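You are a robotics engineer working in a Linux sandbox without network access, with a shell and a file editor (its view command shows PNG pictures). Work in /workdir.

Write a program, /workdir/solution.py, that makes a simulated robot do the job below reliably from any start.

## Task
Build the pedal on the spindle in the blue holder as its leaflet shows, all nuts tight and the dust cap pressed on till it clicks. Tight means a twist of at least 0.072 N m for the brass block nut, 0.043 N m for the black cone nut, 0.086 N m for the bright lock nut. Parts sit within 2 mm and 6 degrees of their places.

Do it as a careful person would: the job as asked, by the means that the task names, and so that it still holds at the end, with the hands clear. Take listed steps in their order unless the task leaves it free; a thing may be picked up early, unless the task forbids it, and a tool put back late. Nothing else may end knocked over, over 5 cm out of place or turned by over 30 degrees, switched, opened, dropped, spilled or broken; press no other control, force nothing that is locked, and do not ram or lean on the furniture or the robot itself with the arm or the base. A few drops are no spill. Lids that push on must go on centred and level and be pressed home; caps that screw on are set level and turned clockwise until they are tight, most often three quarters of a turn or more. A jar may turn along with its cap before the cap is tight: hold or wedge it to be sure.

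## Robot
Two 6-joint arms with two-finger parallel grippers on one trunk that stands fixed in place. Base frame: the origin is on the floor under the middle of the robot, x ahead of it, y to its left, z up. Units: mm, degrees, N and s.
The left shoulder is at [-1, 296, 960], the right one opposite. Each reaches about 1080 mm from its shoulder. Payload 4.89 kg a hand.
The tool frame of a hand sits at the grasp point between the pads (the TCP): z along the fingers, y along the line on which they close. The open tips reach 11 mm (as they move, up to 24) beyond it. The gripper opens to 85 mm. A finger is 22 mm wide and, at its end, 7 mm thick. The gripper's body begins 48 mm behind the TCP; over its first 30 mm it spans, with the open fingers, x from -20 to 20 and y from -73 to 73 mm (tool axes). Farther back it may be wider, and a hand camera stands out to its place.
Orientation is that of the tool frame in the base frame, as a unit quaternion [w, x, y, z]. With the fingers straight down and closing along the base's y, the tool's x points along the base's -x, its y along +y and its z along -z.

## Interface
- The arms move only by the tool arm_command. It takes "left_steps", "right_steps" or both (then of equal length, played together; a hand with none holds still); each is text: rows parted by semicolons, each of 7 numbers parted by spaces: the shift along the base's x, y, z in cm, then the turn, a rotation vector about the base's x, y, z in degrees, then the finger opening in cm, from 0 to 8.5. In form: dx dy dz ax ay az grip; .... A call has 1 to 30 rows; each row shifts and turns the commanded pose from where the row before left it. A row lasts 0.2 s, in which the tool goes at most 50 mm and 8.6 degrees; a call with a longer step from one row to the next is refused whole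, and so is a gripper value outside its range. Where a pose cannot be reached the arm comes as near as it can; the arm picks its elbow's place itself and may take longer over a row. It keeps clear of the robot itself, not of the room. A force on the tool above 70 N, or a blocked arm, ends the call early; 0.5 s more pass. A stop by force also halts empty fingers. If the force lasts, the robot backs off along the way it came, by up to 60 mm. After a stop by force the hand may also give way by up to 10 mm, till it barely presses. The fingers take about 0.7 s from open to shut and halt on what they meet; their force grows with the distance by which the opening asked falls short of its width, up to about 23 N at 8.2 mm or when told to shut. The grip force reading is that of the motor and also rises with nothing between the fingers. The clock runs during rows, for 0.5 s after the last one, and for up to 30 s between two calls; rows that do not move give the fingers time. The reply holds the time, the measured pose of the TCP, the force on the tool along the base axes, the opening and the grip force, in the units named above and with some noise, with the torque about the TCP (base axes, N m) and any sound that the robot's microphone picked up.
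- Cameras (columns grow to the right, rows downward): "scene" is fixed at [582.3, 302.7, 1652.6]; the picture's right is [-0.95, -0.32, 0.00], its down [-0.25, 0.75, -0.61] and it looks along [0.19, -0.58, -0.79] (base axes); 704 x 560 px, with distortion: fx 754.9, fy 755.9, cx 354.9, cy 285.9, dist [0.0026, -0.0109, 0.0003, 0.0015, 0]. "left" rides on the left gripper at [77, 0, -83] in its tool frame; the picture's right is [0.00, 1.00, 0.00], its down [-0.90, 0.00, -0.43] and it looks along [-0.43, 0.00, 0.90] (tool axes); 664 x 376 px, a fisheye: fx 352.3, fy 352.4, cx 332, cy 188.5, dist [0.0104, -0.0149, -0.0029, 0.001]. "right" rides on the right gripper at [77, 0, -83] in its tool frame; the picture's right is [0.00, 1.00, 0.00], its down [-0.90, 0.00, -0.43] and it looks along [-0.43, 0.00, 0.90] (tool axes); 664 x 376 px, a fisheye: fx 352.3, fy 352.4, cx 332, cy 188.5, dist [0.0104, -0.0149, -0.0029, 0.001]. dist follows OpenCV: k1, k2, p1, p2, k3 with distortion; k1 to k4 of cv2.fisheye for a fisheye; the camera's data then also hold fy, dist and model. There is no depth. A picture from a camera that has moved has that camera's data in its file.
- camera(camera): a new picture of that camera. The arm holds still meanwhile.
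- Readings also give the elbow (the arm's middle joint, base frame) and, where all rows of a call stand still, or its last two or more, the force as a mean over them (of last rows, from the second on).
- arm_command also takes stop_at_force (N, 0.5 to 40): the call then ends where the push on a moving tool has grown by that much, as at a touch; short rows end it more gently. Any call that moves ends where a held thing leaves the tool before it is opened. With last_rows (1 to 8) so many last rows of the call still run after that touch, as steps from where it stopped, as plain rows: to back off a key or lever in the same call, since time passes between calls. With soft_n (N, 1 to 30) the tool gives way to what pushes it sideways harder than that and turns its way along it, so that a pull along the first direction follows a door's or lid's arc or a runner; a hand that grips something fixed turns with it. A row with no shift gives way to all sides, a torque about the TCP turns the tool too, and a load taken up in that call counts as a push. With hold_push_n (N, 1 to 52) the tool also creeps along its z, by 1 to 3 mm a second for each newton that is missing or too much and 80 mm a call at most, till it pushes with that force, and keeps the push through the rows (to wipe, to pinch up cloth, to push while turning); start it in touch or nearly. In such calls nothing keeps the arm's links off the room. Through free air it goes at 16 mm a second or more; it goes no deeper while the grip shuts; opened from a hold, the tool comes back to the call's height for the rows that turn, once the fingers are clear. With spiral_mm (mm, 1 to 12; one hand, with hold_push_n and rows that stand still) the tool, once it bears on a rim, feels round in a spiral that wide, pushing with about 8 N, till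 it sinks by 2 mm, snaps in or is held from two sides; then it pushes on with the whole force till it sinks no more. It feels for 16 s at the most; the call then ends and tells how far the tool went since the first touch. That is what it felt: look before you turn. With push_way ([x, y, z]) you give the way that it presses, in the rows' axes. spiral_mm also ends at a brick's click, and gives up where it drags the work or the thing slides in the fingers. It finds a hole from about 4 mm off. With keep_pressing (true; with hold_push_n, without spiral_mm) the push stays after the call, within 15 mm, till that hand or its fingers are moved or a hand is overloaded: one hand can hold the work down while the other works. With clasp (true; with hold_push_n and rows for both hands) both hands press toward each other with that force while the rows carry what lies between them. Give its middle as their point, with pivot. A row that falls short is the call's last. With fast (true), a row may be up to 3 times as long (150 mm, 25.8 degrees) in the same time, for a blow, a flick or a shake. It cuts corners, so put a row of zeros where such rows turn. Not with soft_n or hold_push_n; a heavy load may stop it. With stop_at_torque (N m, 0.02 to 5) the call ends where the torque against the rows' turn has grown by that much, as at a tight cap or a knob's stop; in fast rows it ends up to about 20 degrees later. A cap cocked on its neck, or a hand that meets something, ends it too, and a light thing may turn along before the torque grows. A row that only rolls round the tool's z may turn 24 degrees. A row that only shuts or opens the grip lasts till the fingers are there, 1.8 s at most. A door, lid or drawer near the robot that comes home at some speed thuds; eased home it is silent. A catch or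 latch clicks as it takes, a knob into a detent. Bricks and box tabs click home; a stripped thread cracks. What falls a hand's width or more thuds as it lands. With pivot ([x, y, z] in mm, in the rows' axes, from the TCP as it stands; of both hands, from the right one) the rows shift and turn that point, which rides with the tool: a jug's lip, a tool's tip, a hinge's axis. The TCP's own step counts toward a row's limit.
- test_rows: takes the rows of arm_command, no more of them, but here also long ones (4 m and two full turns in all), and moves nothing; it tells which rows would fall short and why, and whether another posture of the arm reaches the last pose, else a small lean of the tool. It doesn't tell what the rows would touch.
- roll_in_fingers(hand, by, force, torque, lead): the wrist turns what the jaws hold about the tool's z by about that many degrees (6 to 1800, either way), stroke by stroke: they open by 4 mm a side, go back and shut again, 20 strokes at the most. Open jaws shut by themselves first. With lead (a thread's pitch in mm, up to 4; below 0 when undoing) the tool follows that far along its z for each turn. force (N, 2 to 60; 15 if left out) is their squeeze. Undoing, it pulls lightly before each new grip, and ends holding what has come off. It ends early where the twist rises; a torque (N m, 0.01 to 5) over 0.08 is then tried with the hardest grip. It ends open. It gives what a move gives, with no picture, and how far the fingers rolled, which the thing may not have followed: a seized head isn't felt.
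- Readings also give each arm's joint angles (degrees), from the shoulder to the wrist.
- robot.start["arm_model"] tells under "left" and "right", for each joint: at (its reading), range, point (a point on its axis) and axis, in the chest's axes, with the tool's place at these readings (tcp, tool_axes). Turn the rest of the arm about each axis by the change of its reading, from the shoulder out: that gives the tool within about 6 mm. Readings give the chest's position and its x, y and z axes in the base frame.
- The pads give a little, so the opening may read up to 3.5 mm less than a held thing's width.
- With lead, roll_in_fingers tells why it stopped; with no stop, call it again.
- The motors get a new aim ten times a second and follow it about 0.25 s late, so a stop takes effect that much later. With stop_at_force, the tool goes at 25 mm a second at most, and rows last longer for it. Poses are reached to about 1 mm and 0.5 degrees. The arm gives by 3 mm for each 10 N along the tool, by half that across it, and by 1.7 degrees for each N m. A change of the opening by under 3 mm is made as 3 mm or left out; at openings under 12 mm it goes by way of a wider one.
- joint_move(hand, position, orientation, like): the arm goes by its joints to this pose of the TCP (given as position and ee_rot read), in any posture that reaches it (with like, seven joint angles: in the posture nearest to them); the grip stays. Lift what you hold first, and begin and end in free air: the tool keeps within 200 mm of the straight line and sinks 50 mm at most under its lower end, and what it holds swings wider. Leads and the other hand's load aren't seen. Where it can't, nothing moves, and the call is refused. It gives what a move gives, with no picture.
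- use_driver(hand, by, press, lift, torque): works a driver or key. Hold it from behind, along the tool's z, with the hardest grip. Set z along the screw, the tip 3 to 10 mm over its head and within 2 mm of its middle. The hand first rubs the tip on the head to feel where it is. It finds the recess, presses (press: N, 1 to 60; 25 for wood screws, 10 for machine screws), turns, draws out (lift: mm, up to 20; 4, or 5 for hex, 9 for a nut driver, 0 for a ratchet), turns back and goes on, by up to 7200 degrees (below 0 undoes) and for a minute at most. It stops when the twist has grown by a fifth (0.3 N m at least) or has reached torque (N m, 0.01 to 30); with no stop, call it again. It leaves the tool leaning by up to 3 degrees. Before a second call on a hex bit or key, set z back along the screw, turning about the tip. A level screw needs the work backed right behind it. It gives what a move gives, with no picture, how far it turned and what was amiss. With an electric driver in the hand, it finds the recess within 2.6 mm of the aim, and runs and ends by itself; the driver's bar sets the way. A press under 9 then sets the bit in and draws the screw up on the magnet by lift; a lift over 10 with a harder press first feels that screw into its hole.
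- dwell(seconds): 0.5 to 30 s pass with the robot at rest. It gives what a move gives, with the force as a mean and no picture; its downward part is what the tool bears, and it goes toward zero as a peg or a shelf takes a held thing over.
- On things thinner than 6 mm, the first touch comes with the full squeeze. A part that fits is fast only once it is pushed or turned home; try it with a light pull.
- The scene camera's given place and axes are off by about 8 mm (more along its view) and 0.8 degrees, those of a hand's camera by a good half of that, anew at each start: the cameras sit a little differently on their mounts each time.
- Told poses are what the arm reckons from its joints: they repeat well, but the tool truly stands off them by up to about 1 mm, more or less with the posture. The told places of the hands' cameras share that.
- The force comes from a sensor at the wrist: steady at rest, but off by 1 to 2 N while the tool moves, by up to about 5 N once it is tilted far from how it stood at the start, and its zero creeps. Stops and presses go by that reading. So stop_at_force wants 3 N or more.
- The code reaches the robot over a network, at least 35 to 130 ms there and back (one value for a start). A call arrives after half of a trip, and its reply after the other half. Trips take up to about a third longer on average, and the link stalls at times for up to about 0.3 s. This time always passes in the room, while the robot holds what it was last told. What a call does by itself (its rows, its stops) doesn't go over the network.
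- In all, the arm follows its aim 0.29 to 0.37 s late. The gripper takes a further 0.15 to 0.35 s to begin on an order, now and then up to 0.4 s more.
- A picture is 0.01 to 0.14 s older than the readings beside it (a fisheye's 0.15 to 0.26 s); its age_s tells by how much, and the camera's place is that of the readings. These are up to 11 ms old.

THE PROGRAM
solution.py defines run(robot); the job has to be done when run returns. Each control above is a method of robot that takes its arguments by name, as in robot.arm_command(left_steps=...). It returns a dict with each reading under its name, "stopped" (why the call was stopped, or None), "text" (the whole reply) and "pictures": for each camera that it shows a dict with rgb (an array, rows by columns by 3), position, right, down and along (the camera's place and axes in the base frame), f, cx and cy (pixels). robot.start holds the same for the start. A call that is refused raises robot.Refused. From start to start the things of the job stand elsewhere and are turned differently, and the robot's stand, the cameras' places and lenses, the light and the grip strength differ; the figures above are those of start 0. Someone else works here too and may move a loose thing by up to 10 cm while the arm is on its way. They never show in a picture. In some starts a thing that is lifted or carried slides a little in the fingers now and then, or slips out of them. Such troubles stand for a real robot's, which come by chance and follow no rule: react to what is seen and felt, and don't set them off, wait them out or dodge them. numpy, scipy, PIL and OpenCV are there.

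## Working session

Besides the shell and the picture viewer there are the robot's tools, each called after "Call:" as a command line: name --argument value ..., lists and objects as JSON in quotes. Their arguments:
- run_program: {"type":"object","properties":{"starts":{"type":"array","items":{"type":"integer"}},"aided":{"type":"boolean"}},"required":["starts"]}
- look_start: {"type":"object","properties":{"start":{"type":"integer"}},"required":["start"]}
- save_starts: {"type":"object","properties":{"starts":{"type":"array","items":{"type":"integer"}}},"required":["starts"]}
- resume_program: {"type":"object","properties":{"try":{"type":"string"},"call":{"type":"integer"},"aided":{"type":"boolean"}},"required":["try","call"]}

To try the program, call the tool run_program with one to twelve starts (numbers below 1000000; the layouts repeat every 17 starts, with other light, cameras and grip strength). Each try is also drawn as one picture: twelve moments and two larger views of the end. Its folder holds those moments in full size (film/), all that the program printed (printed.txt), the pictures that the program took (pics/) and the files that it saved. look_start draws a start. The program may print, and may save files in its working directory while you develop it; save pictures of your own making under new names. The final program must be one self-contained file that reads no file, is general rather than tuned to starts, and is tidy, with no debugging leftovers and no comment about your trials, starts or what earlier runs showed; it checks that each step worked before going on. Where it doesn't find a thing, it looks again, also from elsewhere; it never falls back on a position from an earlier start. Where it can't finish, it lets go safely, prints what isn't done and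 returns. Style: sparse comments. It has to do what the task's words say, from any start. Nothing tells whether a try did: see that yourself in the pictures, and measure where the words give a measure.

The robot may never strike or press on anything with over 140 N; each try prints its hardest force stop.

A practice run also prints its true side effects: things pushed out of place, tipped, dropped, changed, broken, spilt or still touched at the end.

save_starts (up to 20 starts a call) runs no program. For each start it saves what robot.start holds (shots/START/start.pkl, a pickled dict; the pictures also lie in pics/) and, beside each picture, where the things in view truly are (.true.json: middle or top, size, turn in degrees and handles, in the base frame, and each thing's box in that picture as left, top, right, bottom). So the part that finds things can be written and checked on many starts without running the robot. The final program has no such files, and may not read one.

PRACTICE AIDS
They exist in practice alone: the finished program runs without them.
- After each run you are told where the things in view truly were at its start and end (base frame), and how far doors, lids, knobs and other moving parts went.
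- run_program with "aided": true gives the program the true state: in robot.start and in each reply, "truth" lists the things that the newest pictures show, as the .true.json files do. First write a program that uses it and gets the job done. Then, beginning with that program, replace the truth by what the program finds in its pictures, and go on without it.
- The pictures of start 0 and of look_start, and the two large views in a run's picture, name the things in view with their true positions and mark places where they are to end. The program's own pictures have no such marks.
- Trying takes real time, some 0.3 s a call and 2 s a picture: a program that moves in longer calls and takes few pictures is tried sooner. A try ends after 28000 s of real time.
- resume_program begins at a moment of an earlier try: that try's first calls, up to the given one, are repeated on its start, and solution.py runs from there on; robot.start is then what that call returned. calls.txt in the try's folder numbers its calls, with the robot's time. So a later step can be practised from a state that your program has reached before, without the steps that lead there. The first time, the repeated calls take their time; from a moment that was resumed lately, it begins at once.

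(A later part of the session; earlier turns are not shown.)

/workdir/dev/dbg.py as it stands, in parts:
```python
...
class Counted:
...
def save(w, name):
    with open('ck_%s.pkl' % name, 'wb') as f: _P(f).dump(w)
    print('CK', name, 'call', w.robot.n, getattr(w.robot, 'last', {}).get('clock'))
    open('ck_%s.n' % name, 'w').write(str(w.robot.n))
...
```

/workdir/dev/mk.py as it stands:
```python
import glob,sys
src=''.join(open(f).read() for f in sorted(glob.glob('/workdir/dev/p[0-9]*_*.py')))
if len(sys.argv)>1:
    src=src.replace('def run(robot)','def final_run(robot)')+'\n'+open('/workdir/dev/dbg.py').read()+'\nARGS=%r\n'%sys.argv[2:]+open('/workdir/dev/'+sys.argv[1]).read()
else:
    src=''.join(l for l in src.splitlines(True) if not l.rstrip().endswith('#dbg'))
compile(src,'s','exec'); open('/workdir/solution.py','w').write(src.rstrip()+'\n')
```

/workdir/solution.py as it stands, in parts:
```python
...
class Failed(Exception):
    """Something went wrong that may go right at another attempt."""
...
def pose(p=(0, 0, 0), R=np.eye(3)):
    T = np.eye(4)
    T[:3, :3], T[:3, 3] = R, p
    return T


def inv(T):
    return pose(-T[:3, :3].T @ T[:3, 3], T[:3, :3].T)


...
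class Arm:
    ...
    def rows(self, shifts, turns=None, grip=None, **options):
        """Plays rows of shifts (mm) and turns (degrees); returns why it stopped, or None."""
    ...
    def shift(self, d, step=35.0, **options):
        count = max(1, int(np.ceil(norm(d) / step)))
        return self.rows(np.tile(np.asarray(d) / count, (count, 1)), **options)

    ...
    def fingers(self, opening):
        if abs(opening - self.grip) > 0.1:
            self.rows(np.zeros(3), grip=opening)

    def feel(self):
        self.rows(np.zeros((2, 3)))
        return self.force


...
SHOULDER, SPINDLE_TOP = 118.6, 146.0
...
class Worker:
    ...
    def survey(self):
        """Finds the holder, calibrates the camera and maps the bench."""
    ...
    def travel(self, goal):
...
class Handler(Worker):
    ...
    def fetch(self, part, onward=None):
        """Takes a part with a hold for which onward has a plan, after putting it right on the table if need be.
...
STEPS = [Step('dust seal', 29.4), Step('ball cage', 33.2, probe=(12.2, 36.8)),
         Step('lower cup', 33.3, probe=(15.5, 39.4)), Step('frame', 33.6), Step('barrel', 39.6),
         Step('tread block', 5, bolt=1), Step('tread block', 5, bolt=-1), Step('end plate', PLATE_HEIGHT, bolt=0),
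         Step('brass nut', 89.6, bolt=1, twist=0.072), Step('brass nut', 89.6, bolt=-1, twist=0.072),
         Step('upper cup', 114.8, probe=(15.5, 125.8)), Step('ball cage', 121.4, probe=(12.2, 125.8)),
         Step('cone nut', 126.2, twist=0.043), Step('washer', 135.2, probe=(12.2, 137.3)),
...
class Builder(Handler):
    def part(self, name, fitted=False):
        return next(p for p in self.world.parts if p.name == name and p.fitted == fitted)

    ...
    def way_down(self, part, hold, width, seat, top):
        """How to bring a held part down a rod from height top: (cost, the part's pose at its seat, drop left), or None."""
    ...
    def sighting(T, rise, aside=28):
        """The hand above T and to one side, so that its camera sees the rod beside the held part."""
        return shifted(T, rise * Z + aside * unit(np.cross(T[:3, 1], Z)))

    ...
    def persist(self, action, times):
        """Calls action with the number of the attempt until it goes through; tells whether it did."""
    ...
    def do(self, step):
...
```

Call:
run_program --starts '[99,100,101,102,103,104,105,106,107,108]'

```text
start 99: the program ran to its end; ended at 1629 s after 988 calls; force stops 0; side effects: none; picture: runs/069_start99/film.png
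truly, at the start (base frame, mm): dust seal middle [566.0, -582.0, 759.0], turned -102.0 degrees; ball cage middle [580.0, -518.0, 759.0], turned -102.0 degrees; pedal cup middle [628.0, -595.0, 762.0], turned -102.0 degrees; pedal cup middle [642.0, -531.0, 758.0], turned -102.0 degrees; pedal cage frame middle [550.0, -380.0, 751.0], turned -109.0 degrees; chrome barrel middle [540.0, -299.0, 792.0], turned -69.0 degrees; tread block middle [774.0, -337.0, 781.0], turned 45.0 degrees; tread block middle [359.0, -217.0, 751.0], turned -88.0 degrees; outer end plate middle [570.0, -183.0, 759.0], turned -69.0 degrees; spindle washer middle [689.0, -607.0, 758.0], turned -102.0 degrees; brass block nut middle [443.0, -200.0, 761.0], turned -69.0 degrees; brass block nut middle [464.0, -256.0, 761.0], turned -69.0 degrees; black cone nut middle [702.0, -544.0, 761.0], turned -102.0 degrees; bright lock nut middle [754.0, -611.0, 760.0], turned -102.0 degrees; black dust cap middle [763.0, -386.0, 752.0], turned 74.0 degrees; bearing board middle [673.0, -538.0, 750.0], turned -102.0 degrees
truly, at the end (base frame, mm): dust seal middle [675.0, -365.0, 772.0], turned -101.0 degrees; pedal cup middle [675.0, -365.0, 779.0], turned -101.0 degrees; pedal cup middle [675.0, -365.0, 860.0], turned -98.0 degrees; pedal cage frame middle [675.0, -365.0, 824.0], turned 90.0 degrees; chrome barrel middle [675.0, -365.0, 820.0], turned -58.0 degrees; tread block middle [675.0, -339.0, 820.0], turned 90.0 degrees; tread block middle [675.0, -391.0, 820.0], turned 89.0 degrees; outer end plate middle [675.0, -365.0, 862.0], turned -91.0 degrees; black cone nut middle [675.0, -365.0, 871.0], turned -90.0 degrees; black dust cap middle [675.0, -365.0, 877.0], turned 75.0 degrees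; block board middle [559.0, -225.0, 754.0], turned -69.0 degrees; bearing board middle [672.0, -537.0, 750.0], turned -102.0 degrees; worn pulley middle [600.0, 195.0, 761.0], turned -90.0 degrees
The pedal is built.

start 100: the program ran to its end; ended at 1665 s after 972 calls; force stops 0; side effects: none; picture: runs/069_start100/film.png
truly, at the start (base frame, mm): dust seal middle [676.0, -518.0, 759.0], turned -96.0 degrees; ball cage middle [683.0, -453.0, 759.0], turned -96.0 degrees; ball cage middle [814.0, -401.0, 759.0], turned -96.0 degrees; pedal cup middle [739.0, -524.0, 762.0], turned -96.0 degrees; pedal cup middle [745.0, -460.0, 758.0], turned -96.0 degrees; pedal cage frame middle [772.0, -292.0, 790.0], turned -69.0 degrees; chrome barrel middle [793.0, -151.0, 792.0], turned -88.0 degrees; tread block middle [1012.0, -107.0, 779.0], turned -176.0 degrees; tread block middle [663.0, -157.0, 781.0], turned 178.0 degrees; outer end plate middle [860.0, -52.0, 759.0], turned -88.0 degrees; spindle washer middle [800.0, -531.0, 758.0], turned -96.0 degrees; brass block nut middle [734.0, -26.0, 761.0], turned -88.0 degrees; brass block nut middle [736.0, -86.0, 761.0], turned -88.0 degrees; black cone nut middle [807.0, -466.0, 761.0], turned -96.0 degrees; bright lock nut middle [866.0, -527.0, 760.0], turned -96.0 degrees; black dust cap middle [884.0, -203.0, 753.0], turned -4.0 degrees
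truly, at the end (base frame, mm): dust seal middle [825.0, -265.0, 772.0], turned -92.0 degrees; pedal cup middle [825.0, -265.0, 779.0], turned -72.0 degrees; pedal cup middle [825.0, -265.0, 860.0], turned -89.0 degrees; pedal cage frame middle [825.0, -266.0, 824.0], turned -92.0 degrees; chrome barrel middle [825.0, -265.0, 820.0], turned -85.0 degrees; tread block middle [827.0, -240.0, 820.0], turned -92.0 degrees; tread block middle [824.0, -291.0, 820.0], turned 89.0 degrees; outer end plate middle [825.0, -265.0, 862.0], turned 88.0 degrees; brass block nut middle [824.0, -292.0, 868.0], turned 73.0 degrees; brass block nut middle [826.0, -240.0, 868.0], turned -112.0 degrees; black cone nut middle [825.0, -265.0, 871.0], turned -90.0 degrees; black dust cap middle [825.0, -265.0, 877.0], turned -75.0 degrees; bearing board middle [777.0, -463.0, 750.0], turned -96.0 degrees; block board middle [836.0, -88.0, 754.0], turned -88.0 degrees
The pedal is built.

start 101: the program ran to its end; ended at 1584 s after 1006 calls; force stops 0; side effects: none; picture: runs/069_start101/film.png
truly, at the start (base frame, mm): dust seal middle [536.0, -561.0, 759.0], turned -110.0 degrees; ball cage middle [558.0, -500.0, 759.0], turned -110.0 degrees; ball cage middle [698.0, -482.0, 759.0], turned -110.0 degrees; pedal cup middle [595.0, -583.0, 762.0], turned -110.0 degrees; pedal cup middle [617.0, -522.0, 758.0], turned -110.0 degrees; pedal cage frame middle [873.0, -274.0, 751.0], turned 172.0 degrees; chrome barrel middle [695.0, -252.0, 792.0], turned -90.0 degrees; tread block middle [585.0, -267.0, 781.0], turned -8.0 degrees; tread block middle [855.0, -397.0, 781.0], turned -131.0 degrees; outer end plate middle [765.0, -155.0, 759.0], turned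 -90.0 degrees; spindle washer middle [653.0, -604.0, 758.0], turned -110.0 degrees; brass block nut middle [640.0, -125.0, 761.0], turned -90.0 degrees; brass block nut middle [640.0, -185.0, 761.0], turned -90.0 degrees; black cone nut middle [675.0, -543.0, 761.0], turned -110.0 degrees; bright lock nut middle [717.0, -617.0, 760.0], turned -110.0 degrees; black dust cap middle [828.0, -327.0, 752.0], turned 80.0 degrees
truly, at the end (base frame, mm): dust seal middle [725.0, -365.0, 772.0], turned -106.0 degrees; ball cage middle [725.0, -365.0, 776.0], turned -101.0 degrees; ball cage middle [725.0, -365.0, 863.0], turned -155.0 degrees; pedal cup middle [725.0, -365.0, 779.0], turned -119.0 degrees; pedal cup middle [725.0, -365.0, 860.0], turned -93.0 degrees; pedal cage frame middle [725.0, -365.0, 824.0], turned 93.0 degrees; chrome barrel middle [725.0, -365.0, 820.0], turned -91.0 degrees; tread block middle [727.0, -391.0, 820.0], turned -90.0 degrees; tread block middle [724.0, -339.0, 820.0], turned -88.0 degrees; outer end plate middle [725.0, -365.0, 862.0], turned -88.0 degrees; spindle washer middle [725.0, -365.0, 876.0], turned -120.0 degrees; brass block nut middle [724.0, -339.0, 868.0], turned -108.0 degrees; black cone nut middle [725.0, -365.0, 871.0], turned -90.0 degrees; bright lock nut middle [725.0, -365.0, 880.0], turned -106.0 degrees; black dust cap middle [725.0, -365.0, 877.0], turned 79.0 degrees; bearing board middle [647.0, -533.0, 750.0], turned -110.0 degrees
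The pedal is built.

start 102: the program ran to its end; ended at 1711 s after 1025 calls; force stops 0; side effects: none; picture: runs/069_start102/film.png
truly, at the start (base frame, mm): dust seal middle [774.0, -515.0, 759.0], turned -77.0 degrees; ball cage middle [759.0, -452.0, 759.0], turned -77.0 degrees; ball cage middle [867.0, -360.0, 759.0], turned -77.0 degrees; pedal cup middle [835.0, -501.0, 762.0], turned -77.0 degrees; pedal cup middle [821.0, -437.0, 758.0], turned -77.0 degrees; pedal cage frame middle [932.0, -220.0, 790.0], turned -145.0 degrees; chrome barrel middle [769.0, -149.0, 792.0], turned -94.0 degrees; tread block middle [992.0, -8.0, 781.0], turned -93.0 degrees; tread block middle [989.0, -119.0, 762.0], turned -5.0 degrees; outer end plate middle [846.0, -57.0, 759.0], turned -94.0 degrees; spindle washer middle [896.0, -487.0, 758.0], turned -77.0 degrees; brass block nut middle [724.0, -18.0, 761.0], turned -94.0 degrees; brass block nut middle [719.0, -78.0, 761.0], turned -94.0 degrees; black cone nut middle [881.0, -423.0, 761.0], turned -77.0 degrees; bright lock nut middle [957.0, -462.0, 760.0], turned -77.0 degrees; black dust cap middle [717.0, -261.0, 752.0], turned -77.0 degrees
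truly, at the end (base frame, mm): dust seal middle [825.0, -265.0, 772.0], turned -78.0 degrees; pedal cup middle [825.0, -265.0, 779.0], turned -78.0 degrees; pedal cup middle [825.0, -265.0, 860.0], turned -87.0 degrees; pedal cage frame middle [826.0, -265.0, 824.0], turned 88.0 degrees; chrome barrel middle [825.0, -265.0, 820.0], turned -89.0 degrees; tread block middle [825.0, -291.0, 820.0], turned -90.0 degrees; tread block middle [827.0, -239.0, 820.0], turned -90.0 degrees; outer end plate middle [826.0, -264.0, 862.0], turned 88.0 degrees; brass block nut middle [825.0, -291.0, 868.0], turned 81.0 degrees; brass block nut middle [826.0, -239.0, 868.0], turned -112.0 degrees; black cone nut middle [825.0, -265.0, 871.0], turned -90.0 degrees; black dust cap middle [825.0, -265.0, 877.0], turned -77.0 degrees; block board middle [819.0, -90.0, 754.0], turned -94.0 degrees; bearing board middle [852.0, -430.0, 750.0], turned -77.0 degrees
The pedal is built.

start 103: the program ran to its end; ended at 1724 s after 1042 calls; force stops 0; side effects: none; picture: runs/069_start103/film.png
truly, at the start (base frame, mm): dust seal middle [460.0, -609.0, 759.0], turned -95.0 degrees; ball cage middle [466.0, -544.0, 759.0], turned -95.0 degrees; ball cage middle [595.0, -490.0, 759.0], turned -95.0 degrees; pedal cup middle [523.0, -614.0, 762.0], turned -95.0 degrees; pedal cup middle [528.0, -549.0, 758.0], turned -95.0 degrees; pedal cage frame middle [744.0, -386.0, 790.0], turned -127.0 degrees; chrome barrel middle [635.0, -255.0, 792.0], turned -98.0 degrees; tread block middle [835.0, -397.0, 781.0], turned -145.0 degrees; tread block middle [729.0, -364.0, 754.0], turned -37.0 degrees; outer end plate middle [718.0, -169.0, 759.0], turned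 -98.0 degrees; spindle washer middle [585.0, -619.0, 758.0], turned -95.0 degrees; brass block nut middle [598.0, -121.0, 761.0], turned -98.0 degrees; brass block nut middle [590.0, -181.0, 761.0], turned -98.0 degrees; black cone nut middle [590.0, -554.0, 761.0], turned -95.0 degrees; bright lock nut middle [651.0, -614.0, 760.0], turned -95.0 degrees; black dust cap middle [678.0, -140.0, 761.0], turned 67.0 degrees
truly, at the end (base frame, mm): dust seal middle [675.0, -365.0, 772.0], turned -91.0 degrees; ball cage middle [675.0, -365.0, 776.0], turned -91.0 degrees; ball cage middle [675.0, -366.0, 863.0], turned -88.0 degrees; pedal cup middle [675.0, -365.0, 779.0], turned -78.0 degrees; pedal cup middle [675.0, -365.0, 860.0], turned -87.0 degrees; pedal cage frame middle [675.0, -366.0, 824.0], turned 91.0 degrees; chrome barrel middle [675.0, -365.0, 819.0], turned -106.0 degrees; tread block middle [676.0, -392.0, 820.0], turned 90.0 degrees; outer end plate middle [675.0, -366.0, 862.0], turned -88.0 degrees; spindle washer middle [675.0, -365.0, 876.0], turned -113.0 degrees; black cone nut middle [675.0, -365.0, 871.0], turned -89.0 degrees; bright lock nut middle [675.0, -365.0, 880.0], turned -113.0 degrees; black dust cap middle [675.0, -365.0, 877.0], turned 70.0 degrees; bearing board middle [560.0, -552.0, 750.0], turned -95.0 degrees; block board middle [688.0, -200.0, 754.0], turned -98.0 degrees; worn pulley middle [600.0, 195.0, 761.0], turned -90.0 degrees
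The pedal is built.

start 104: the program ran to its end; ended at 1750 s after 1043 calls; force stops 0; side effects: none; picture: runs/069_start104/film.png
truly, at the start (base frame, mm): dust seal middle [485.0, -507.0, 759.0], turned -89.0 degrees; ball cage middle [484.0, -442.0, 759.0], turned -89.0 degrees; ball cage middle [608.0, -376.0, 759.0], turned -89.0 degrees; pedal cup middle [548.0, -507.0, 762.0], turned -89.0 degrees; pedal cup middle [547.0, -442.0, 758.0], turned -89.0 degrees; pedal cage frame middle [794.0, -263.0, 790.0], turned 174.0 degrees; chrome barrel middle [664.0, -167.0, 792.0], turned -87.0 degrees; tread block middle [607.0, -279.0, 781.0], turned -92.0 degrees; tread block middle [724.0, -303.0, 781.0], turned -110.0 degrees; outer end plate middle [729.0, -66.0, 759.0], turned -87.0 degrees; spindle washer middle [610.0, -506.0, 758.0], turned -89.0 degrees; brass block nut middle [602.0, -43.0, 761.0], turned -87.0 degrees; brass block nut middle [606.0, -103.0, 761.0], turned -87.0 degrees; black cone nut middle [609.0, -441.0, 761.0], turned -89.0 degrees; bright lock nut middle [674.0, -496.0, 760.0], turned -89.0 degrees; black dust cap middle [406.0, -135.0, 752.0], turned -145.0 degrees
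truly, at the end (base frame, mm): dust seal middle [675.0, -265.0, 772.0], turned -104.0 degrees; ball cage middle [675.0, -265.0, 776.0], turned -104.0 degrees; ball cage middle [674.0, -264.0, 863.0], turned -114.0 degrees; pedal cup middle [675.0, -265.0, 779.0], turned -104.0 degrees; pedal cup middle [675.0, -265.0, 860.0], turned -92.0 degrees; pedal cage frame middle [675.0, -264.0, 824.0], turned 90.0 degrees; chrome barrel middle [675.0, -264.0, 820.0], turned -89.0 degrees; tread block middle [675.0, -239.0, 820.0], turned -87.0 degrees; tread block middle [674.0, -290.0, 820.0], turned 88.0 degrees; outer end plate middle [674.0, -265.0, 862.0], turned -91.0 degrees; spindle washer middle [675.0, -265.0, 876.0], turned -164.0 degrees; brass block nut middle [675.0, -238.0, 868.0], turned 132.0 degrees; black cone nut middle [675.0, -265.0, 871.0], turned -89.0 degrees; bright lock nut middle [675.0, -265.0, 880.0], turned -94.0 degrees; black dust cap middle [675.0, -265.0, 878.0], turned -142.0 degrees; bearing board middle [578.0, -442.0, 750.0], turned -90.0 degrees
The pedal is built.

start 105: the program ran to its end; ended at 1656 s after 1051 calls; force stops 0; side effects: none; picture: runs/069_start105/film.png
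truly, at the start (base frame, mm): dust seal middle [664.0, -631.0, 759.0], turned -92.0 degrees; ball cage middle [665.0, -566.0, 759.0], turned -92.0 degrees; ball cage middle [792.0, -504.0, 759.0], turned -92.0 degrees; pedal cup middle [727.0, -632.0, 762.0], turned -92.0 degrees; pedal cup middle [728.0, -567.0, 758.0], turned -92.0 degrees; pedal cage frame middle [858.0, -327.0, 790.0], turned 125.0 degrees; chrome barrel middle [729.0, -250.0, 792.0], turned -90.0 degrees; tread block middle [559.0, -463.0, 781.0], turned 144.0 degrees; tread block middle [854.0, -103.0, 790.0], turned 98.0 degrees; outer end plate middle [798.0, -153.0, 759.0], turned -90.0 degrees; spindle washer middle [789.0, -634.0, 758.0], turned -92.0 degrees; brass block nut middle [673.0, -123.0, 761.0], turned -90.0 degrees; brass block nut middle [673.0, -183.0, 761.0], turned -90.0 degrees; black cone nut middle [790.0, -569.0, 761.0], turned -92.0 degrees; bright lock nut middle [854.0, -626.0, 760.0], turned -92.0 degrees; black dust cap middle [599.0, -368.0, 752.0], turned 92.0 degrees
truly, at the end (base frame, mm): dust seal middle [725.0, -365.0, 772.0], turned -88.0 degrees; ball cage middle [725.0, -365.0, 776.0], turned -88.0 degrees; pedal cup middle [725.0, -365.0, 779.0], turned -88.0 degrees; pedal cup middle [725.0, -365.0, 860.0], turned -87.0 degrees; pedal cage frame middle [726.0, -365.0, 824.0], turned 90.0 degrees; chrome barrel middle [725.0, -365.0, 820.0], turned -88.0 degrees; tread block middle [726.0, -391.0, 820.0], turned 90.0 degrees; tread block middle [726.0, -340.0, 820.0], turned 90.0 degrees; outer end plate middle [725.0, -366.0, 862.0], turned -90.0 degrees; brass block nut middle [725.0, -339.0, 868.0], turned 89.0 degrees; brass block nut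 middle [726.0, -391.0, 868.0], turned -106.0 degrees; black cone nut middle [725.0, -365.0, 871.0], turned -90.0 degrees; bright lock nut middle [725.0, -365.0, 880.0], turned -123.0 degrees; black dust cap middle [725.0, -365.0, 877.0], turned 93.0 degrees; block board middle [773.0, -188.0, 754.0], turned -90.0 degrees; bearing board middle [760.0, -568.0, 750.0], turned -92.0 degrees
The pedal is built.

start 106: the program ran to its end; ended at 1797 s after 1104 calls; force stops 0; side effects: none; picture: runs/069_start106/film.png
truly, at the start (base frame, mm): dust seal middle [691.0, -578.0, 759.0], turned -81.0 degrees; ball cage middle [681.0, -514.0, 759.0], turned -81.0 degrees; ball cage middle [794.0, -430.0, 759.0], turned -81.0 degrees; pedal cup middle [753.0, -568.0, 762.0], turned -81.0 degrees; pedal cup middle [743.0, -504.0, 758.0], turned -81.0 degrees; pedal cage frame middle [747.0, -192.0, 753.0], turned -3.0 degrees; chrome barrel middle [741.0, -207.0, 792.0], turned -92.0 degrees; tread block middle [593.0, -115.0, 781.0], turned -94.0 degrees; tread block middle [872.0, -64.0, 790.0], turned 103.0 degrees; outer end plate middle [814.0, -112.0, 759.0], turned -92.0 degrees; spindle washer middle [814.0, -558.0, 758.0], turned -81.0 degrees; brass block nut middle [690.0, -78.0, 761.0], turned -92.0 degrees; brass block nut middle [688.0, -138.0, 761.0], turned -92.0 degrees; black cone nut middle [804.0, -494.0, 761.0], turned -81.0 degrees; bright lock nut middle [877.0, -538.0, 760.0], turned -81.0 degrees; black dust cap middle [844.0, -332.0, 752.0], turned -53.0 degrees
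truly, at the end (base frame, mm): dust seal middle [775.0, -315.0, 772.0], turned -76.0 degrees; ball cage middle [775.0, -315.0, 776.0], turned -73.0 degrees; pedal cup middle [775.0, -315.0, 779.0], turned -91.0 degrees; pedal cup middle [775.0, -315.0, 860.0], turned -71.0 degrees; pedal cage frame middle [776.0, -316.0, 824.0], turned 89.0 degrees; chrome barrel middle [776.0, -315.0, 820.0], turned -95.0 degrees; tread block middle [776.0, -290.0, 820.0], turned -91.0 degrees; tread block middle [775.0, -341.0, 820.0], turned 89.0 degrees; outer end plate middle [776.0, -315.0, 862.0], turned -92.0 degrees; brass block nut middle [776.0, -290.0, 868.0], turned -109.0 degrees; brass block nut middle [775.0, -342.0, 868.0], turned -116.0 degrees; black cone nut middle [775.0, -315.0, 871.0], turned -89.0 degrees; black dust cap middle [775.0, -315.0, 877.0], turned -98.0 degrees; bearing board middle [774.0, -499.0, 750.0], turned -81.0 degrees; block board middle [787.0, -146.0, 754.0], turned -92.0 degrees
The pedal is built.

start 107: the program ran to its end; ended at 1694 s after 977 calls; force stops 0; side effects: none; picture: runs/069_start107/film.png
truly, at the start (base frame, mm): dust seal middle [621.0, -572.0, 759.0], turned -90.0 degrees; ball cage middle [621.0, -507.0, 759.0], turned -90.0 degrees; ball cage middle [746.0, -443.0, 759.0], turned -90.0 degrees; pedal cup middle [684.0, -572.0, 762.0], turned -90.0 degrees; pedal cup middle [684.0, -507.0, 758.0], turned -90.0 degrees; pedal cage frame middle [849.0, -161.0, 770.0], turned -85.0 degrees; chrome barrel middle [623.0, -195.0, 792.0], turned -91.0 degrees; tread block middle [600.0, -244.0, 751.0], turned -9.0 degrees; tread block middle [844.0, -254.0, 781.0], turned 152.0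 degrees; outer end plate middle [696.0, -100.0, 759.0], turned -91.0 degrees; spindle washer middle [746.0, -573.0, 758.0], turned -90.0 degrees; brass block nut middle [571.0, -67.0, 761.0], turned -91.0 degrees; brass block nut middle [570.0, -127.0, 761.0], turned -91.0 degrees; black cone nut middle [746.0, -508.0, 761.0], turned -90.0 degrees; bright lock nut middle [811.0, -563.0, 760.0], turned -90.0 degrees; black dust cap middle [573.0, -362.0, 752.0], turned -161.0 degrees
truly, at the end (base frame, mm): dust seal middle [675.0, -315.0, 772.0], turned -91.0 degrees; ball cage middle [675.0, -315.0, 776.0], turned -91.0 degrees; ball cage middle [675.0, -315.0, 863.0], turned -88.0 degrees; pedal cup middle [675.0, -315.0, 779.0], turned -91.0 degrees; pedal cup middle [675.0, -315.0, 860.0], turned -91.0 degrees; pedal cage frame middle [675.0, -316.0, 824.0], turned -90.0 degrees; chrome barrel middle [676.0, -315.0, 820.0], turned -90.0 degrees; tread block middle [675.0, -290.0, 820.0], turned 94.0 degrees; tread block middle [676.0, -341.0, 820.0], turned 90.0 degrees; outer end plate middle [675.0, -316.0, 862.0], turned -89.0 degrees; spindle washer middle [675.0, -315.0, 876.0], turned -107.0 degrees; brass block nut middle [675.0, -290.0, 868.0], turned 45.0 degrees; brass block nut middle [676.0, -342.0, 868.0], turned -110.0 degrees; black cone nut middle [675.0, -315.0, 871.0], turned -90.0 degrees; bright lock nut middle [675.0, -315.0, 880.0], turned -104.0 degrees; black dust cap middle [675.0, -315.0, 877.0], turned -162.0 degrees
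The pedal is built.

start 108: the program ran to its end; ended at 1593 s after 917 calls; force stops 0; side effects: none; picture: runs/069_start108/film.png
truly, at the start (base frame, mm): dust seal middle [530.0, -642.0, 759.0], turned -90.0 degrees; ball cage middle [530.0, -577.0, 759.0], turned -90.0 degrees; ball cage middle [655.0, -511.0, 759.0], turned -90.0 degrees; pedal cup middle [593.0, -642.0, 762.0], turned -90.0 degrees; pedal cup middle [593.0, -577.0, 758.0], turned -90.0 degrees; pedal cage frame middle [812.0, -455.0, 790.0], turned 166.0 degrees; chrome barrel middle [715.0, -290.0, 792.0], turned -92.0 degrees; tread block middle [786.0, -399.0, 781.0], turned -37.0 degrees; tread block middle [546.0, -231.0, 781.0], turned -114.0 degrees; outer end plate middle [788.0, -196.0, 759.0], turned -92.0 degrees; spindle washer middle [655.0, -641.0, 758.0], turned -90.0 degrees; brass block nut middle [665.0, -161.0, 761.0], turned -92.0 degrees; brass block nut middle [662.0, -221.0, 761.0], turned -92.0 degrees; black cone nut middle [655.0, -576.0, 761.0], turned -90.0 degrees; bright lock nut middle [720.0, -631.0, 760.0], turned -90.0 degrees; black dust cap middle [851.0, -391.0, 752.0], turned 140.0 degrees
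truly, at the end (base frame, mm): dust seal middle [725.0, -415.0, 772.0], turned -73.0 degrees; ball cage middle [725.0, -415.0, 776.0], turned -73.0 degrees; pedal cup middle [725.0, -415.0, 779.0], turned -73.0 degrees; pedal cup middle [725.0, -415.0, 860.0], turned -86.0 degrees; tread block middle [725.0, -390.0, 820.0], turned -89.0 degrees; outer end plate middle [725.0, -416.0, 862.0], turned -89.0 degrees; black cone nut middle [725.0, -415.0, 871.0], turned -91.0 degrees; black dust cap middle [725.0, -415.0, 877.0], turned 154.0 degrees; bearing board middle [624.0, -577.0, 750.0], turned -90.0 degrees; block board middle [762.0, -230.0, 754.0], turned -92.0 degrees
The pedal is built.
```

```bash
cd /workdir; cp solution.py dev/old/v14/solution.py; for s in 99 100 101 102 103 104 105 106 107 108; do echo $s: $(cat runs/069_start$s/printed.txt | tr '\n' '|' | cut -c1-200); done; ls runs/069_start99/film; python - <<'E'
import cv2,glob
print([ (f,cv2.imread(f).shape) for f in sorted(glob.glob('/workdir/runs/069_start99/film/*.png'))[-3:]], cv2.imread('/workdir/runs/069_start99/film.png').shape)
E
```

```text
99: The pedal is built.|
100: The pedal is built.|
101: The pedal is built.|
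102: The pedal is built.|
103: The pedal is built.|
104: The pedal is built.|
105: The pedal is built.|
106: The pedal is built.|
107: The pedal is built.|
108: The pedal is built.|
00_0s.png
01_47s.png
02_92s.png
03_185s.png
04_259s.png
05_404s.png
06_558s.png
07_809s.png
08_951s.png
09_1175s.png
10_1378s.png
11_1629s.png
[('/workdir/runs/069_start99/film/09_1175s.png', (400, 640, 3)), ('/workdir/runs/069_start99/film/10_1378s.png', (400, 640, 3)), ('/workdir/runs/069_start99/film/11_1629s.png', (400, 640, 3))] (1000, 1280, 3)
```

View /workdir/runs/069_start104/film.png

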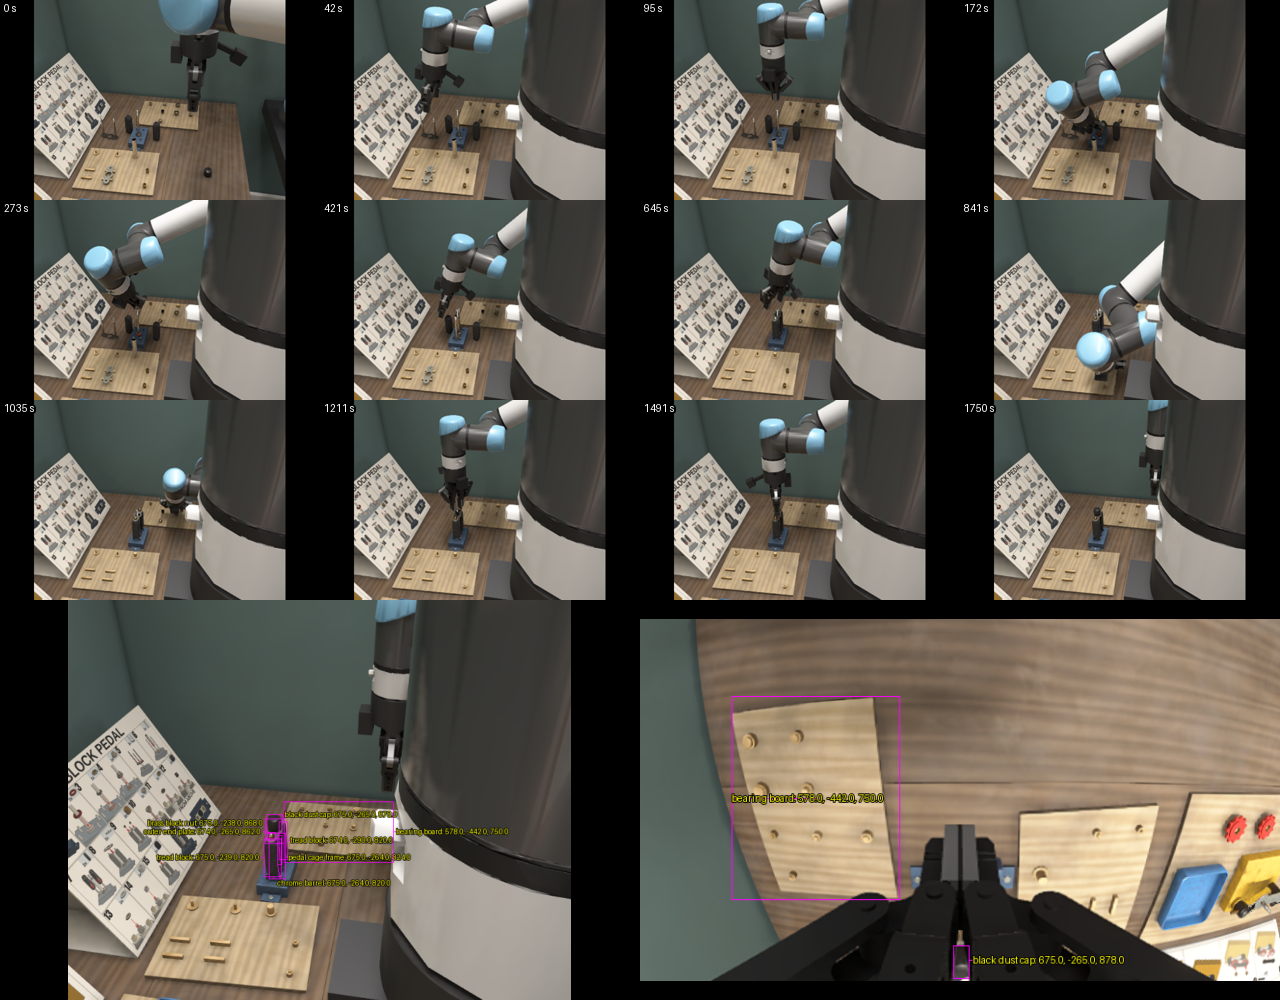

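```bash
cd /workdir/dev; rm -rf /tmp/slot*; cat > x14.py <<'E'
PLANS=[[(1,0),(13,2)],[(1,1),(12,1)],[(1,2),(14,0)],[(0,1),(13,1)],[(2,1),(8,2)],[(0,2),(10,1)],[(2,0),(13,0)],[(1,1),(7,1)],[(1,2),(4,1)],[(2,2),(14,1)]]
class Dropper(Builder):
    mode=None
    def drop(self):
        print('  DROP',self.held.name,self.mode,(self.arm.T@self.hold)[:3,3],'call',self.robot.n); self.mode=None
        self.arm.fingers(self.grasp.width+8); self.arm.rows(np.zeros((3,3))); self.arm.shift(25*Z,step=10); self.arm.fingers(max(self.grasp.width-9,0)); self.arm.feel()
        self.held.T,self.held=None,None
        raise Failed('dropped on purpose')
    def pick(self,part,grasp,opening,way):
        super().pick(part,grasp,opening,way)
        if self.mode==0: self.arm.shift(-50*way,step=10)
        if self.mode in (0,1): self.drop()
    def sight(self,step,spin):
        out=super().sight(step,spin)
        if self.mode==2: self.drop()
        return out
def run(robot):
    for k in range(10):
        try: os.mkdir('/workdir/dev/cache/slot%d'%k); break
        except OSError: k=int(np.random.default_rng().integers(10))
    robot=Counted(robot,limit=620); w=Dropper(robot); w.survey(); save(w,'survey'); (a,ma),(b,mb)=PLANS[k]; msg=[]
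    try:
        for n in range(a+1):
            print('==',STEPS[n].name); w.mode=ma if n==a else None; w.do(STEPS[n])
        msg.append('%s %d fitted at %d'%(STEPS[a].name,ma,robot.n))
        step=STEPS[b]; part=w.part(step.name); w.mode=mb; print('==',step.name)
        seat=w.world.holder@pose([0,0,max(step.height,40 if b==4 else 125)]); onward=lambda h,wd:w.way_down(part,h,wd,seat,w.world.table+SPINDLE_TOP)
        def act(attempt):
            w.fetch(part,onward)
            if w.mode==2:
                w.travel(w.sighting(seat@onward(w.hold,w.grasp.width)[1]@inv(w.hold),25)); w.drop()
        msg.append('%s %d in hand: %s'%(step.name,mb,w.persist(act,8)))
    except (Failed,Hopeless,robot.Refused,SystemExit) as e:
        msg.append('STOPPED %r'%e)
    print('.'*1500+'\n',k,msg)
E
rm -rf cache/slot*; python mk.py x14.py
```

```text
(no output)
```

Call:
run_program --starts '[79,80,81,82,83,85,87,91,93,94]' --aided true

```text
start 79: the program ran to its end; ended at 719 s after 447 calls; force stops 0; side effects: pd lock is still touched; picture: runs/070_start79/film.png
truly, at the start (base frame, mm): dust seal middle [670.0, -620.0, 759.0], turned -86.0 degrees; ball cage middle [665.0, -555.0, 759.0], turned -86.0 degrees; ball cage middle [786.0, -482.0, 759.0], turned -86.0 degrees; pedal cup middle [733.0, -616.0, 762.0], turned -86.0 degrees; pedal cup middle [728.0, -551.0, 758.0], turned -86.0 degrees; pedal cage frame middle [648.0, -300.0, 790.0], turned 174.0 degrees; chrome barrel middle [754.0, -256.0, 792.0], turned -90.0 degrees; tread block middle [605.0, -400.0, 781.0], turned -63.0 degrees; tread block middle [901.0, -395.0, 781.0], turned 124.0 degrees; outer end plate middle [824.0, -158.0, 759.0], turned -90.0 degrees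; spindle washer middle [794.0, -612.0, 758.0], turned -86.0 degrees; brass block nut middle [698.0, -129.0, 761.0], turned -90.0 degrees; brass block nut middle [699.0, -189.0, 761.0], turned -90.0 degrees; black cone nut middle [790.0, -547.0, 761.0], turned -86.0 degrees; bright lock nut middle [859.0, -598.0, 760.0], turned -86.0 degrees; black dust cap middle [830.0, -348.0, 752.0], turned -2.0 degrees
truly, at the end (base frame, mm): dust seal middle [775.0, -365.0, 772.0], turned -107.0 degrees; ball cage middle [776.0, -365.0, 776.0], turned -90.0 degrees; ball cage middle [786.0, -482.0, 759.0], turned -86.0 degrees; pedal cup middle [775.0, -365.0, 779.0], turned 74.0 degrees; pedal cup middle [728.0, -551.0, 758.0], turned -86.0 degrees; pedal cage frame middle [648.0, -300.0, 790.0], turned 174.0 degrees; chrome barrel middle [754.0, -256.0, 792.0], turned -90.0 degrees; tread block middle [605.0, -400.0, 781.0], turned -63.0 degrees; tread block middle [901.0, -395.0, 781.0], turned 124.0 degrees; outer end plate middle [824.0, -158.0, 759.0], turned -90.0 degrees; spindle washer middle [794.0, -612.0, 758.0], turned -86.0 degrees; brass block nut middle [698.0, -129.0, 761.0], turned -90.0 degrees; brass block nut middle [699.0, -189.0, 761.0], turned -90.0 degrees; black cone nut middle [790.0, -547.0, 761.0], turned -86.0 degrees; bright lock nut middle [858.0, -597.0, 820.0], turned -88.0 degrees; black dust cap middle [830.0, -348.0, 752.0], turned -2.0 degrees
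choose lower cup 312 (19.5, 22, 'pitch', -38, 'on pad', array([-8.1,  0. , -3.4]), 90, 32, array([0., 0., 1.]))
  pre lower cup [0.37 0.19 0.  ] 0.35
  width 21.1 22 [ 0.5   0.02 -1.01] [-1.05 -0.56  1.51]
  inhand [-0.43  0.23 -0.  ] [0. 0.] 0.52 [-0.43  0.23 -0.  ] [ 0.5 -0. ] 0.52
  rod 28 [-0.26  0.02] 0.87
  lower 34.1 end 34.3 [ 0.6  -0.39] [-1.1 -0.3  4. ]
  probe lower cup 0.0 [-1.  -0.2  2.2] 15.7
== lock nut
  choose lock nut 96 (-0.5, 12, 'pitch', -35, 'on pad', array([-6.3,  0. , -3.3]), 94, 22, array([0., 0., 1.]))
  pre lock nut [-0.31 -0.01  0.  ] 0.64
  width 12.2 12 [-0.13 -0.68  0.46] [-0.53 -0.55  1.38]
  DROP lock nut 1 [ 858.08 -597.55  816.9 ] call 356
Trying again: dropped on purpose
  home 0.43 0.43
  choose lock nut 96 (-0.5, 12, 'pitch', -35, 'on pad', array([-6.3,  0. , -3.3]), 94, 22, array([0., 0., 1.]))
  pre lock nut [0.21 0.45 0.  ] 0.68
  width 12.2 12 [-0.41 -0.14  0.16] [-1.   -0.57  1.46]
......................................................................................................................................................................................................................................................................................................................................................................................................................................................................................................................................................................................................................................................................................................................................................................................................................................................................................................................................................................................................................................................................................................................................................................................................................................................................................................................................................................................................................................................................................................................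......................................
 9 ['lower cup 2 fitted at 345', 'lock nut 1 in hand: True']

start 80: the program ran to its end; ended at 961 s after 620 calls; force stops 0; side effects: none; picture: runs/070_start80/film.png
truly, at the start (base frame, mm): dust seal middle [592.0, -637.0, 759.0], turned -82.0 degrees; ball cage middle [583.0, -572.0, 759.0], turned -82.0 degrees; ball cage middle [698.0, -490.0, 759.0], turned -82.0 degrees; pedal cup middle [655.0, -628.0, 762.0], turned -82.0 degrees; pedal cup middle [645.0, -563.0, 758.0], turned -82.0 degrees; pedal cage frame middle [837.0, -344.0, 790.0], turned -62.0 degrees; chrome barrel middle [696.0, -246.0, 792.0], turned -91.0 degrees; tread block middle [564.0, -412.0, 781.0], turned 18.0 degrees; tread block middle [619.0, -289.0, 781.0], turned -169.0 degrees; outer end plate middle [769.0, -151.0, 759.0], turned -91.0 degrees; spindle washer middle [716.0, -619.0, 758.0], turned -82.0 degrees; brass block nut middle [644.0, -118.0, 761.0], turned -91.0 degrees; brass block nut middle [643.0, -178.0, 761.0], turned -91.0 degrees; black cone nut middle [707.0, -555.0, 761.0], turned -82.0 degrees; bright lock nut middle [779.0, -600.0, 760.0], turned -82.0 degrees; black dust cap middle [536.0, -293.0, 752.0], turned 78.0 degrees
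truly, at the end (base frame, mm): dust seal middle [796.0, -417.0, 742.0], turned 6.0 degrees; ball cage middle [583.0, -572.0, 759.0], turned -82.0 degrees; ball cage middle [698.0, -490.0, 759.0], turned -82.0 degrees; pedal cup middle [655.0, -628.0, 762.0], turned -82.0 degrees; pedal cup middle [645.0, -563.0, 758.0], turned -82.0 degrees; pedal cage frame middle [837.0, -344.0, 790.0], turned -62.0 degrees; chrome barrel middle [696.0, -246.0, 792.0], turned -91.0 degrees; tread block middle [564.0, -412.0, 781.0], turned 18.0 degrees; tread block middle [619.0, -289.0, 781.0], turned -169.0 degrees; outer end plate middle [769.0, -151.0, 759.0], turned -91.0 degrees; spindle washer middle [716.0, -619.0, 758.0], turned -82.0 degrees; brass block nut middle [644.0, -118.0, 761.0], turned -91.0 degrees; brass block nut middle [643.0, -178.0, 761.0], turned -91.0 degrees; black cone nut middle [707.0, -555.0, 761.0], turned -82.0 degrees; bright lock nut middle [779.0, -600.0, 760.0], turned -82.0 degrees; black dust cap middle [536.0, -293.0, 752.0], turned 78.0 degrees
1.0, 741.0], 0.31)]
  inspect dust seal [ 796.69 -416.58  742.3 ] [-0.05  0.1   0.2 ] tilt 0.0 [0.65] 0.65
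  inspect dust seal [ 796.82 -416.59  742.3 ] [-0.31 -0.39  0.  ] tilt 0.0 [0.68] 0.68
  choose dust seal 312 (20.3, 22, 'pitch', -38, 'on pad', array([-10.2,   0. ,  -0.7]), -30, 32, array([0., 0., 1.]))
  pre dust seal [0.19 0.18 0.  ] 0.75
  width 14.4 22 [ 0.51  0.05 -1.01] [-0.54  0.36  0.06]
Trying again: the fingers did not get the dust seal
  inspect dust seal [ 796.08 -416.13  742.3 ] [-0.94  0.28  0.  ] tilt 0.0 [0.63] 0.61
  home 0.49 0.3
  dropped [(0.83, [796.0, -416.0, 742.0], 0.7), (0.09, [592.0, -665.0, 753.0], 0.15), (0.07, [1001.0, -8.0, 739.0], 0.1)]
  inspect dust seal [ 796.12 -416.55  742.3 ] [-0.16 -0.13  0.28] tilt 0.0 [0.66] 0.64
  inspect dust seal [ 796.12 -416.27  742.3 ] [-0.9   0.13  0.  ] tilt 0.0 [0.65] 0.63
  inspect dust seal [ 590.74 -634.8   752.45] [-1.2   1.1  -6.85] tilt 46.2 [0.23, 0.29] 0.29
............................................................................................................................................................................................................................................................................................................................................................................................................................................................................................................................................................................................................................................................................................................................................................................................................................................................................................................................................................................................................................................................................................................................................................................................................................................................................................................................................................................................................................................................................................................................................................
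 5 ["STOPPED SystemExit('call or time limit')"]

start 81: the program ran to its end; ended at 619 s after 398 calls; force stops 0; side effects: pd nut is still touched; picture: runs/070_start81/film.png
truly, at the start (base frame, mm): dust seal middle [517.0, -509.0, 759.0], turned -92.0 degrees; ball cage middle [519.0, -444.0, 759.0], turned -92.0 degrees; ball cage middle [646.0, -382.0, 759.0], turned -92.0 degrees; pedal cup middle [580.0, -510.0, 762.0], turned -92.0 degrees; pedal cup middle [582.0, -446.0, 758.0], turned -92.0 degrees; pedal cage frame middle [837.0, -91.0, 753.0], turned -102.0 degrees; chrome barrel middle [627.0, -153.0, 792.0], turned -85.0 degrees; tread block middle [460.0, -10.0, 781.0], turned -80.0 degrees; tread block middle [488.0, -146.0, 752.0], turned 75.0 degrees; outer end plate middle [688.0, -50.0, 759.0], turned -85.0 degrees; spindle washer middle [642.0, -512.0, 758.0], turned -92.0 degrees; brass block nut middle [561.0, -31.0, 761.0], turned -85.0 degrees; brass block nut middle [567.0, -91.0, 761.0], turned -85.0 degrees; black cone nut middle [644.0, -447.0, 761.0], turned -92.0 degrees; bright lock nut middle [708.0, -504.0, 760.0], turned -92.0 degrees; black dust cap middle [760.0, -276.0, 752.0], turned 125.0 degrees
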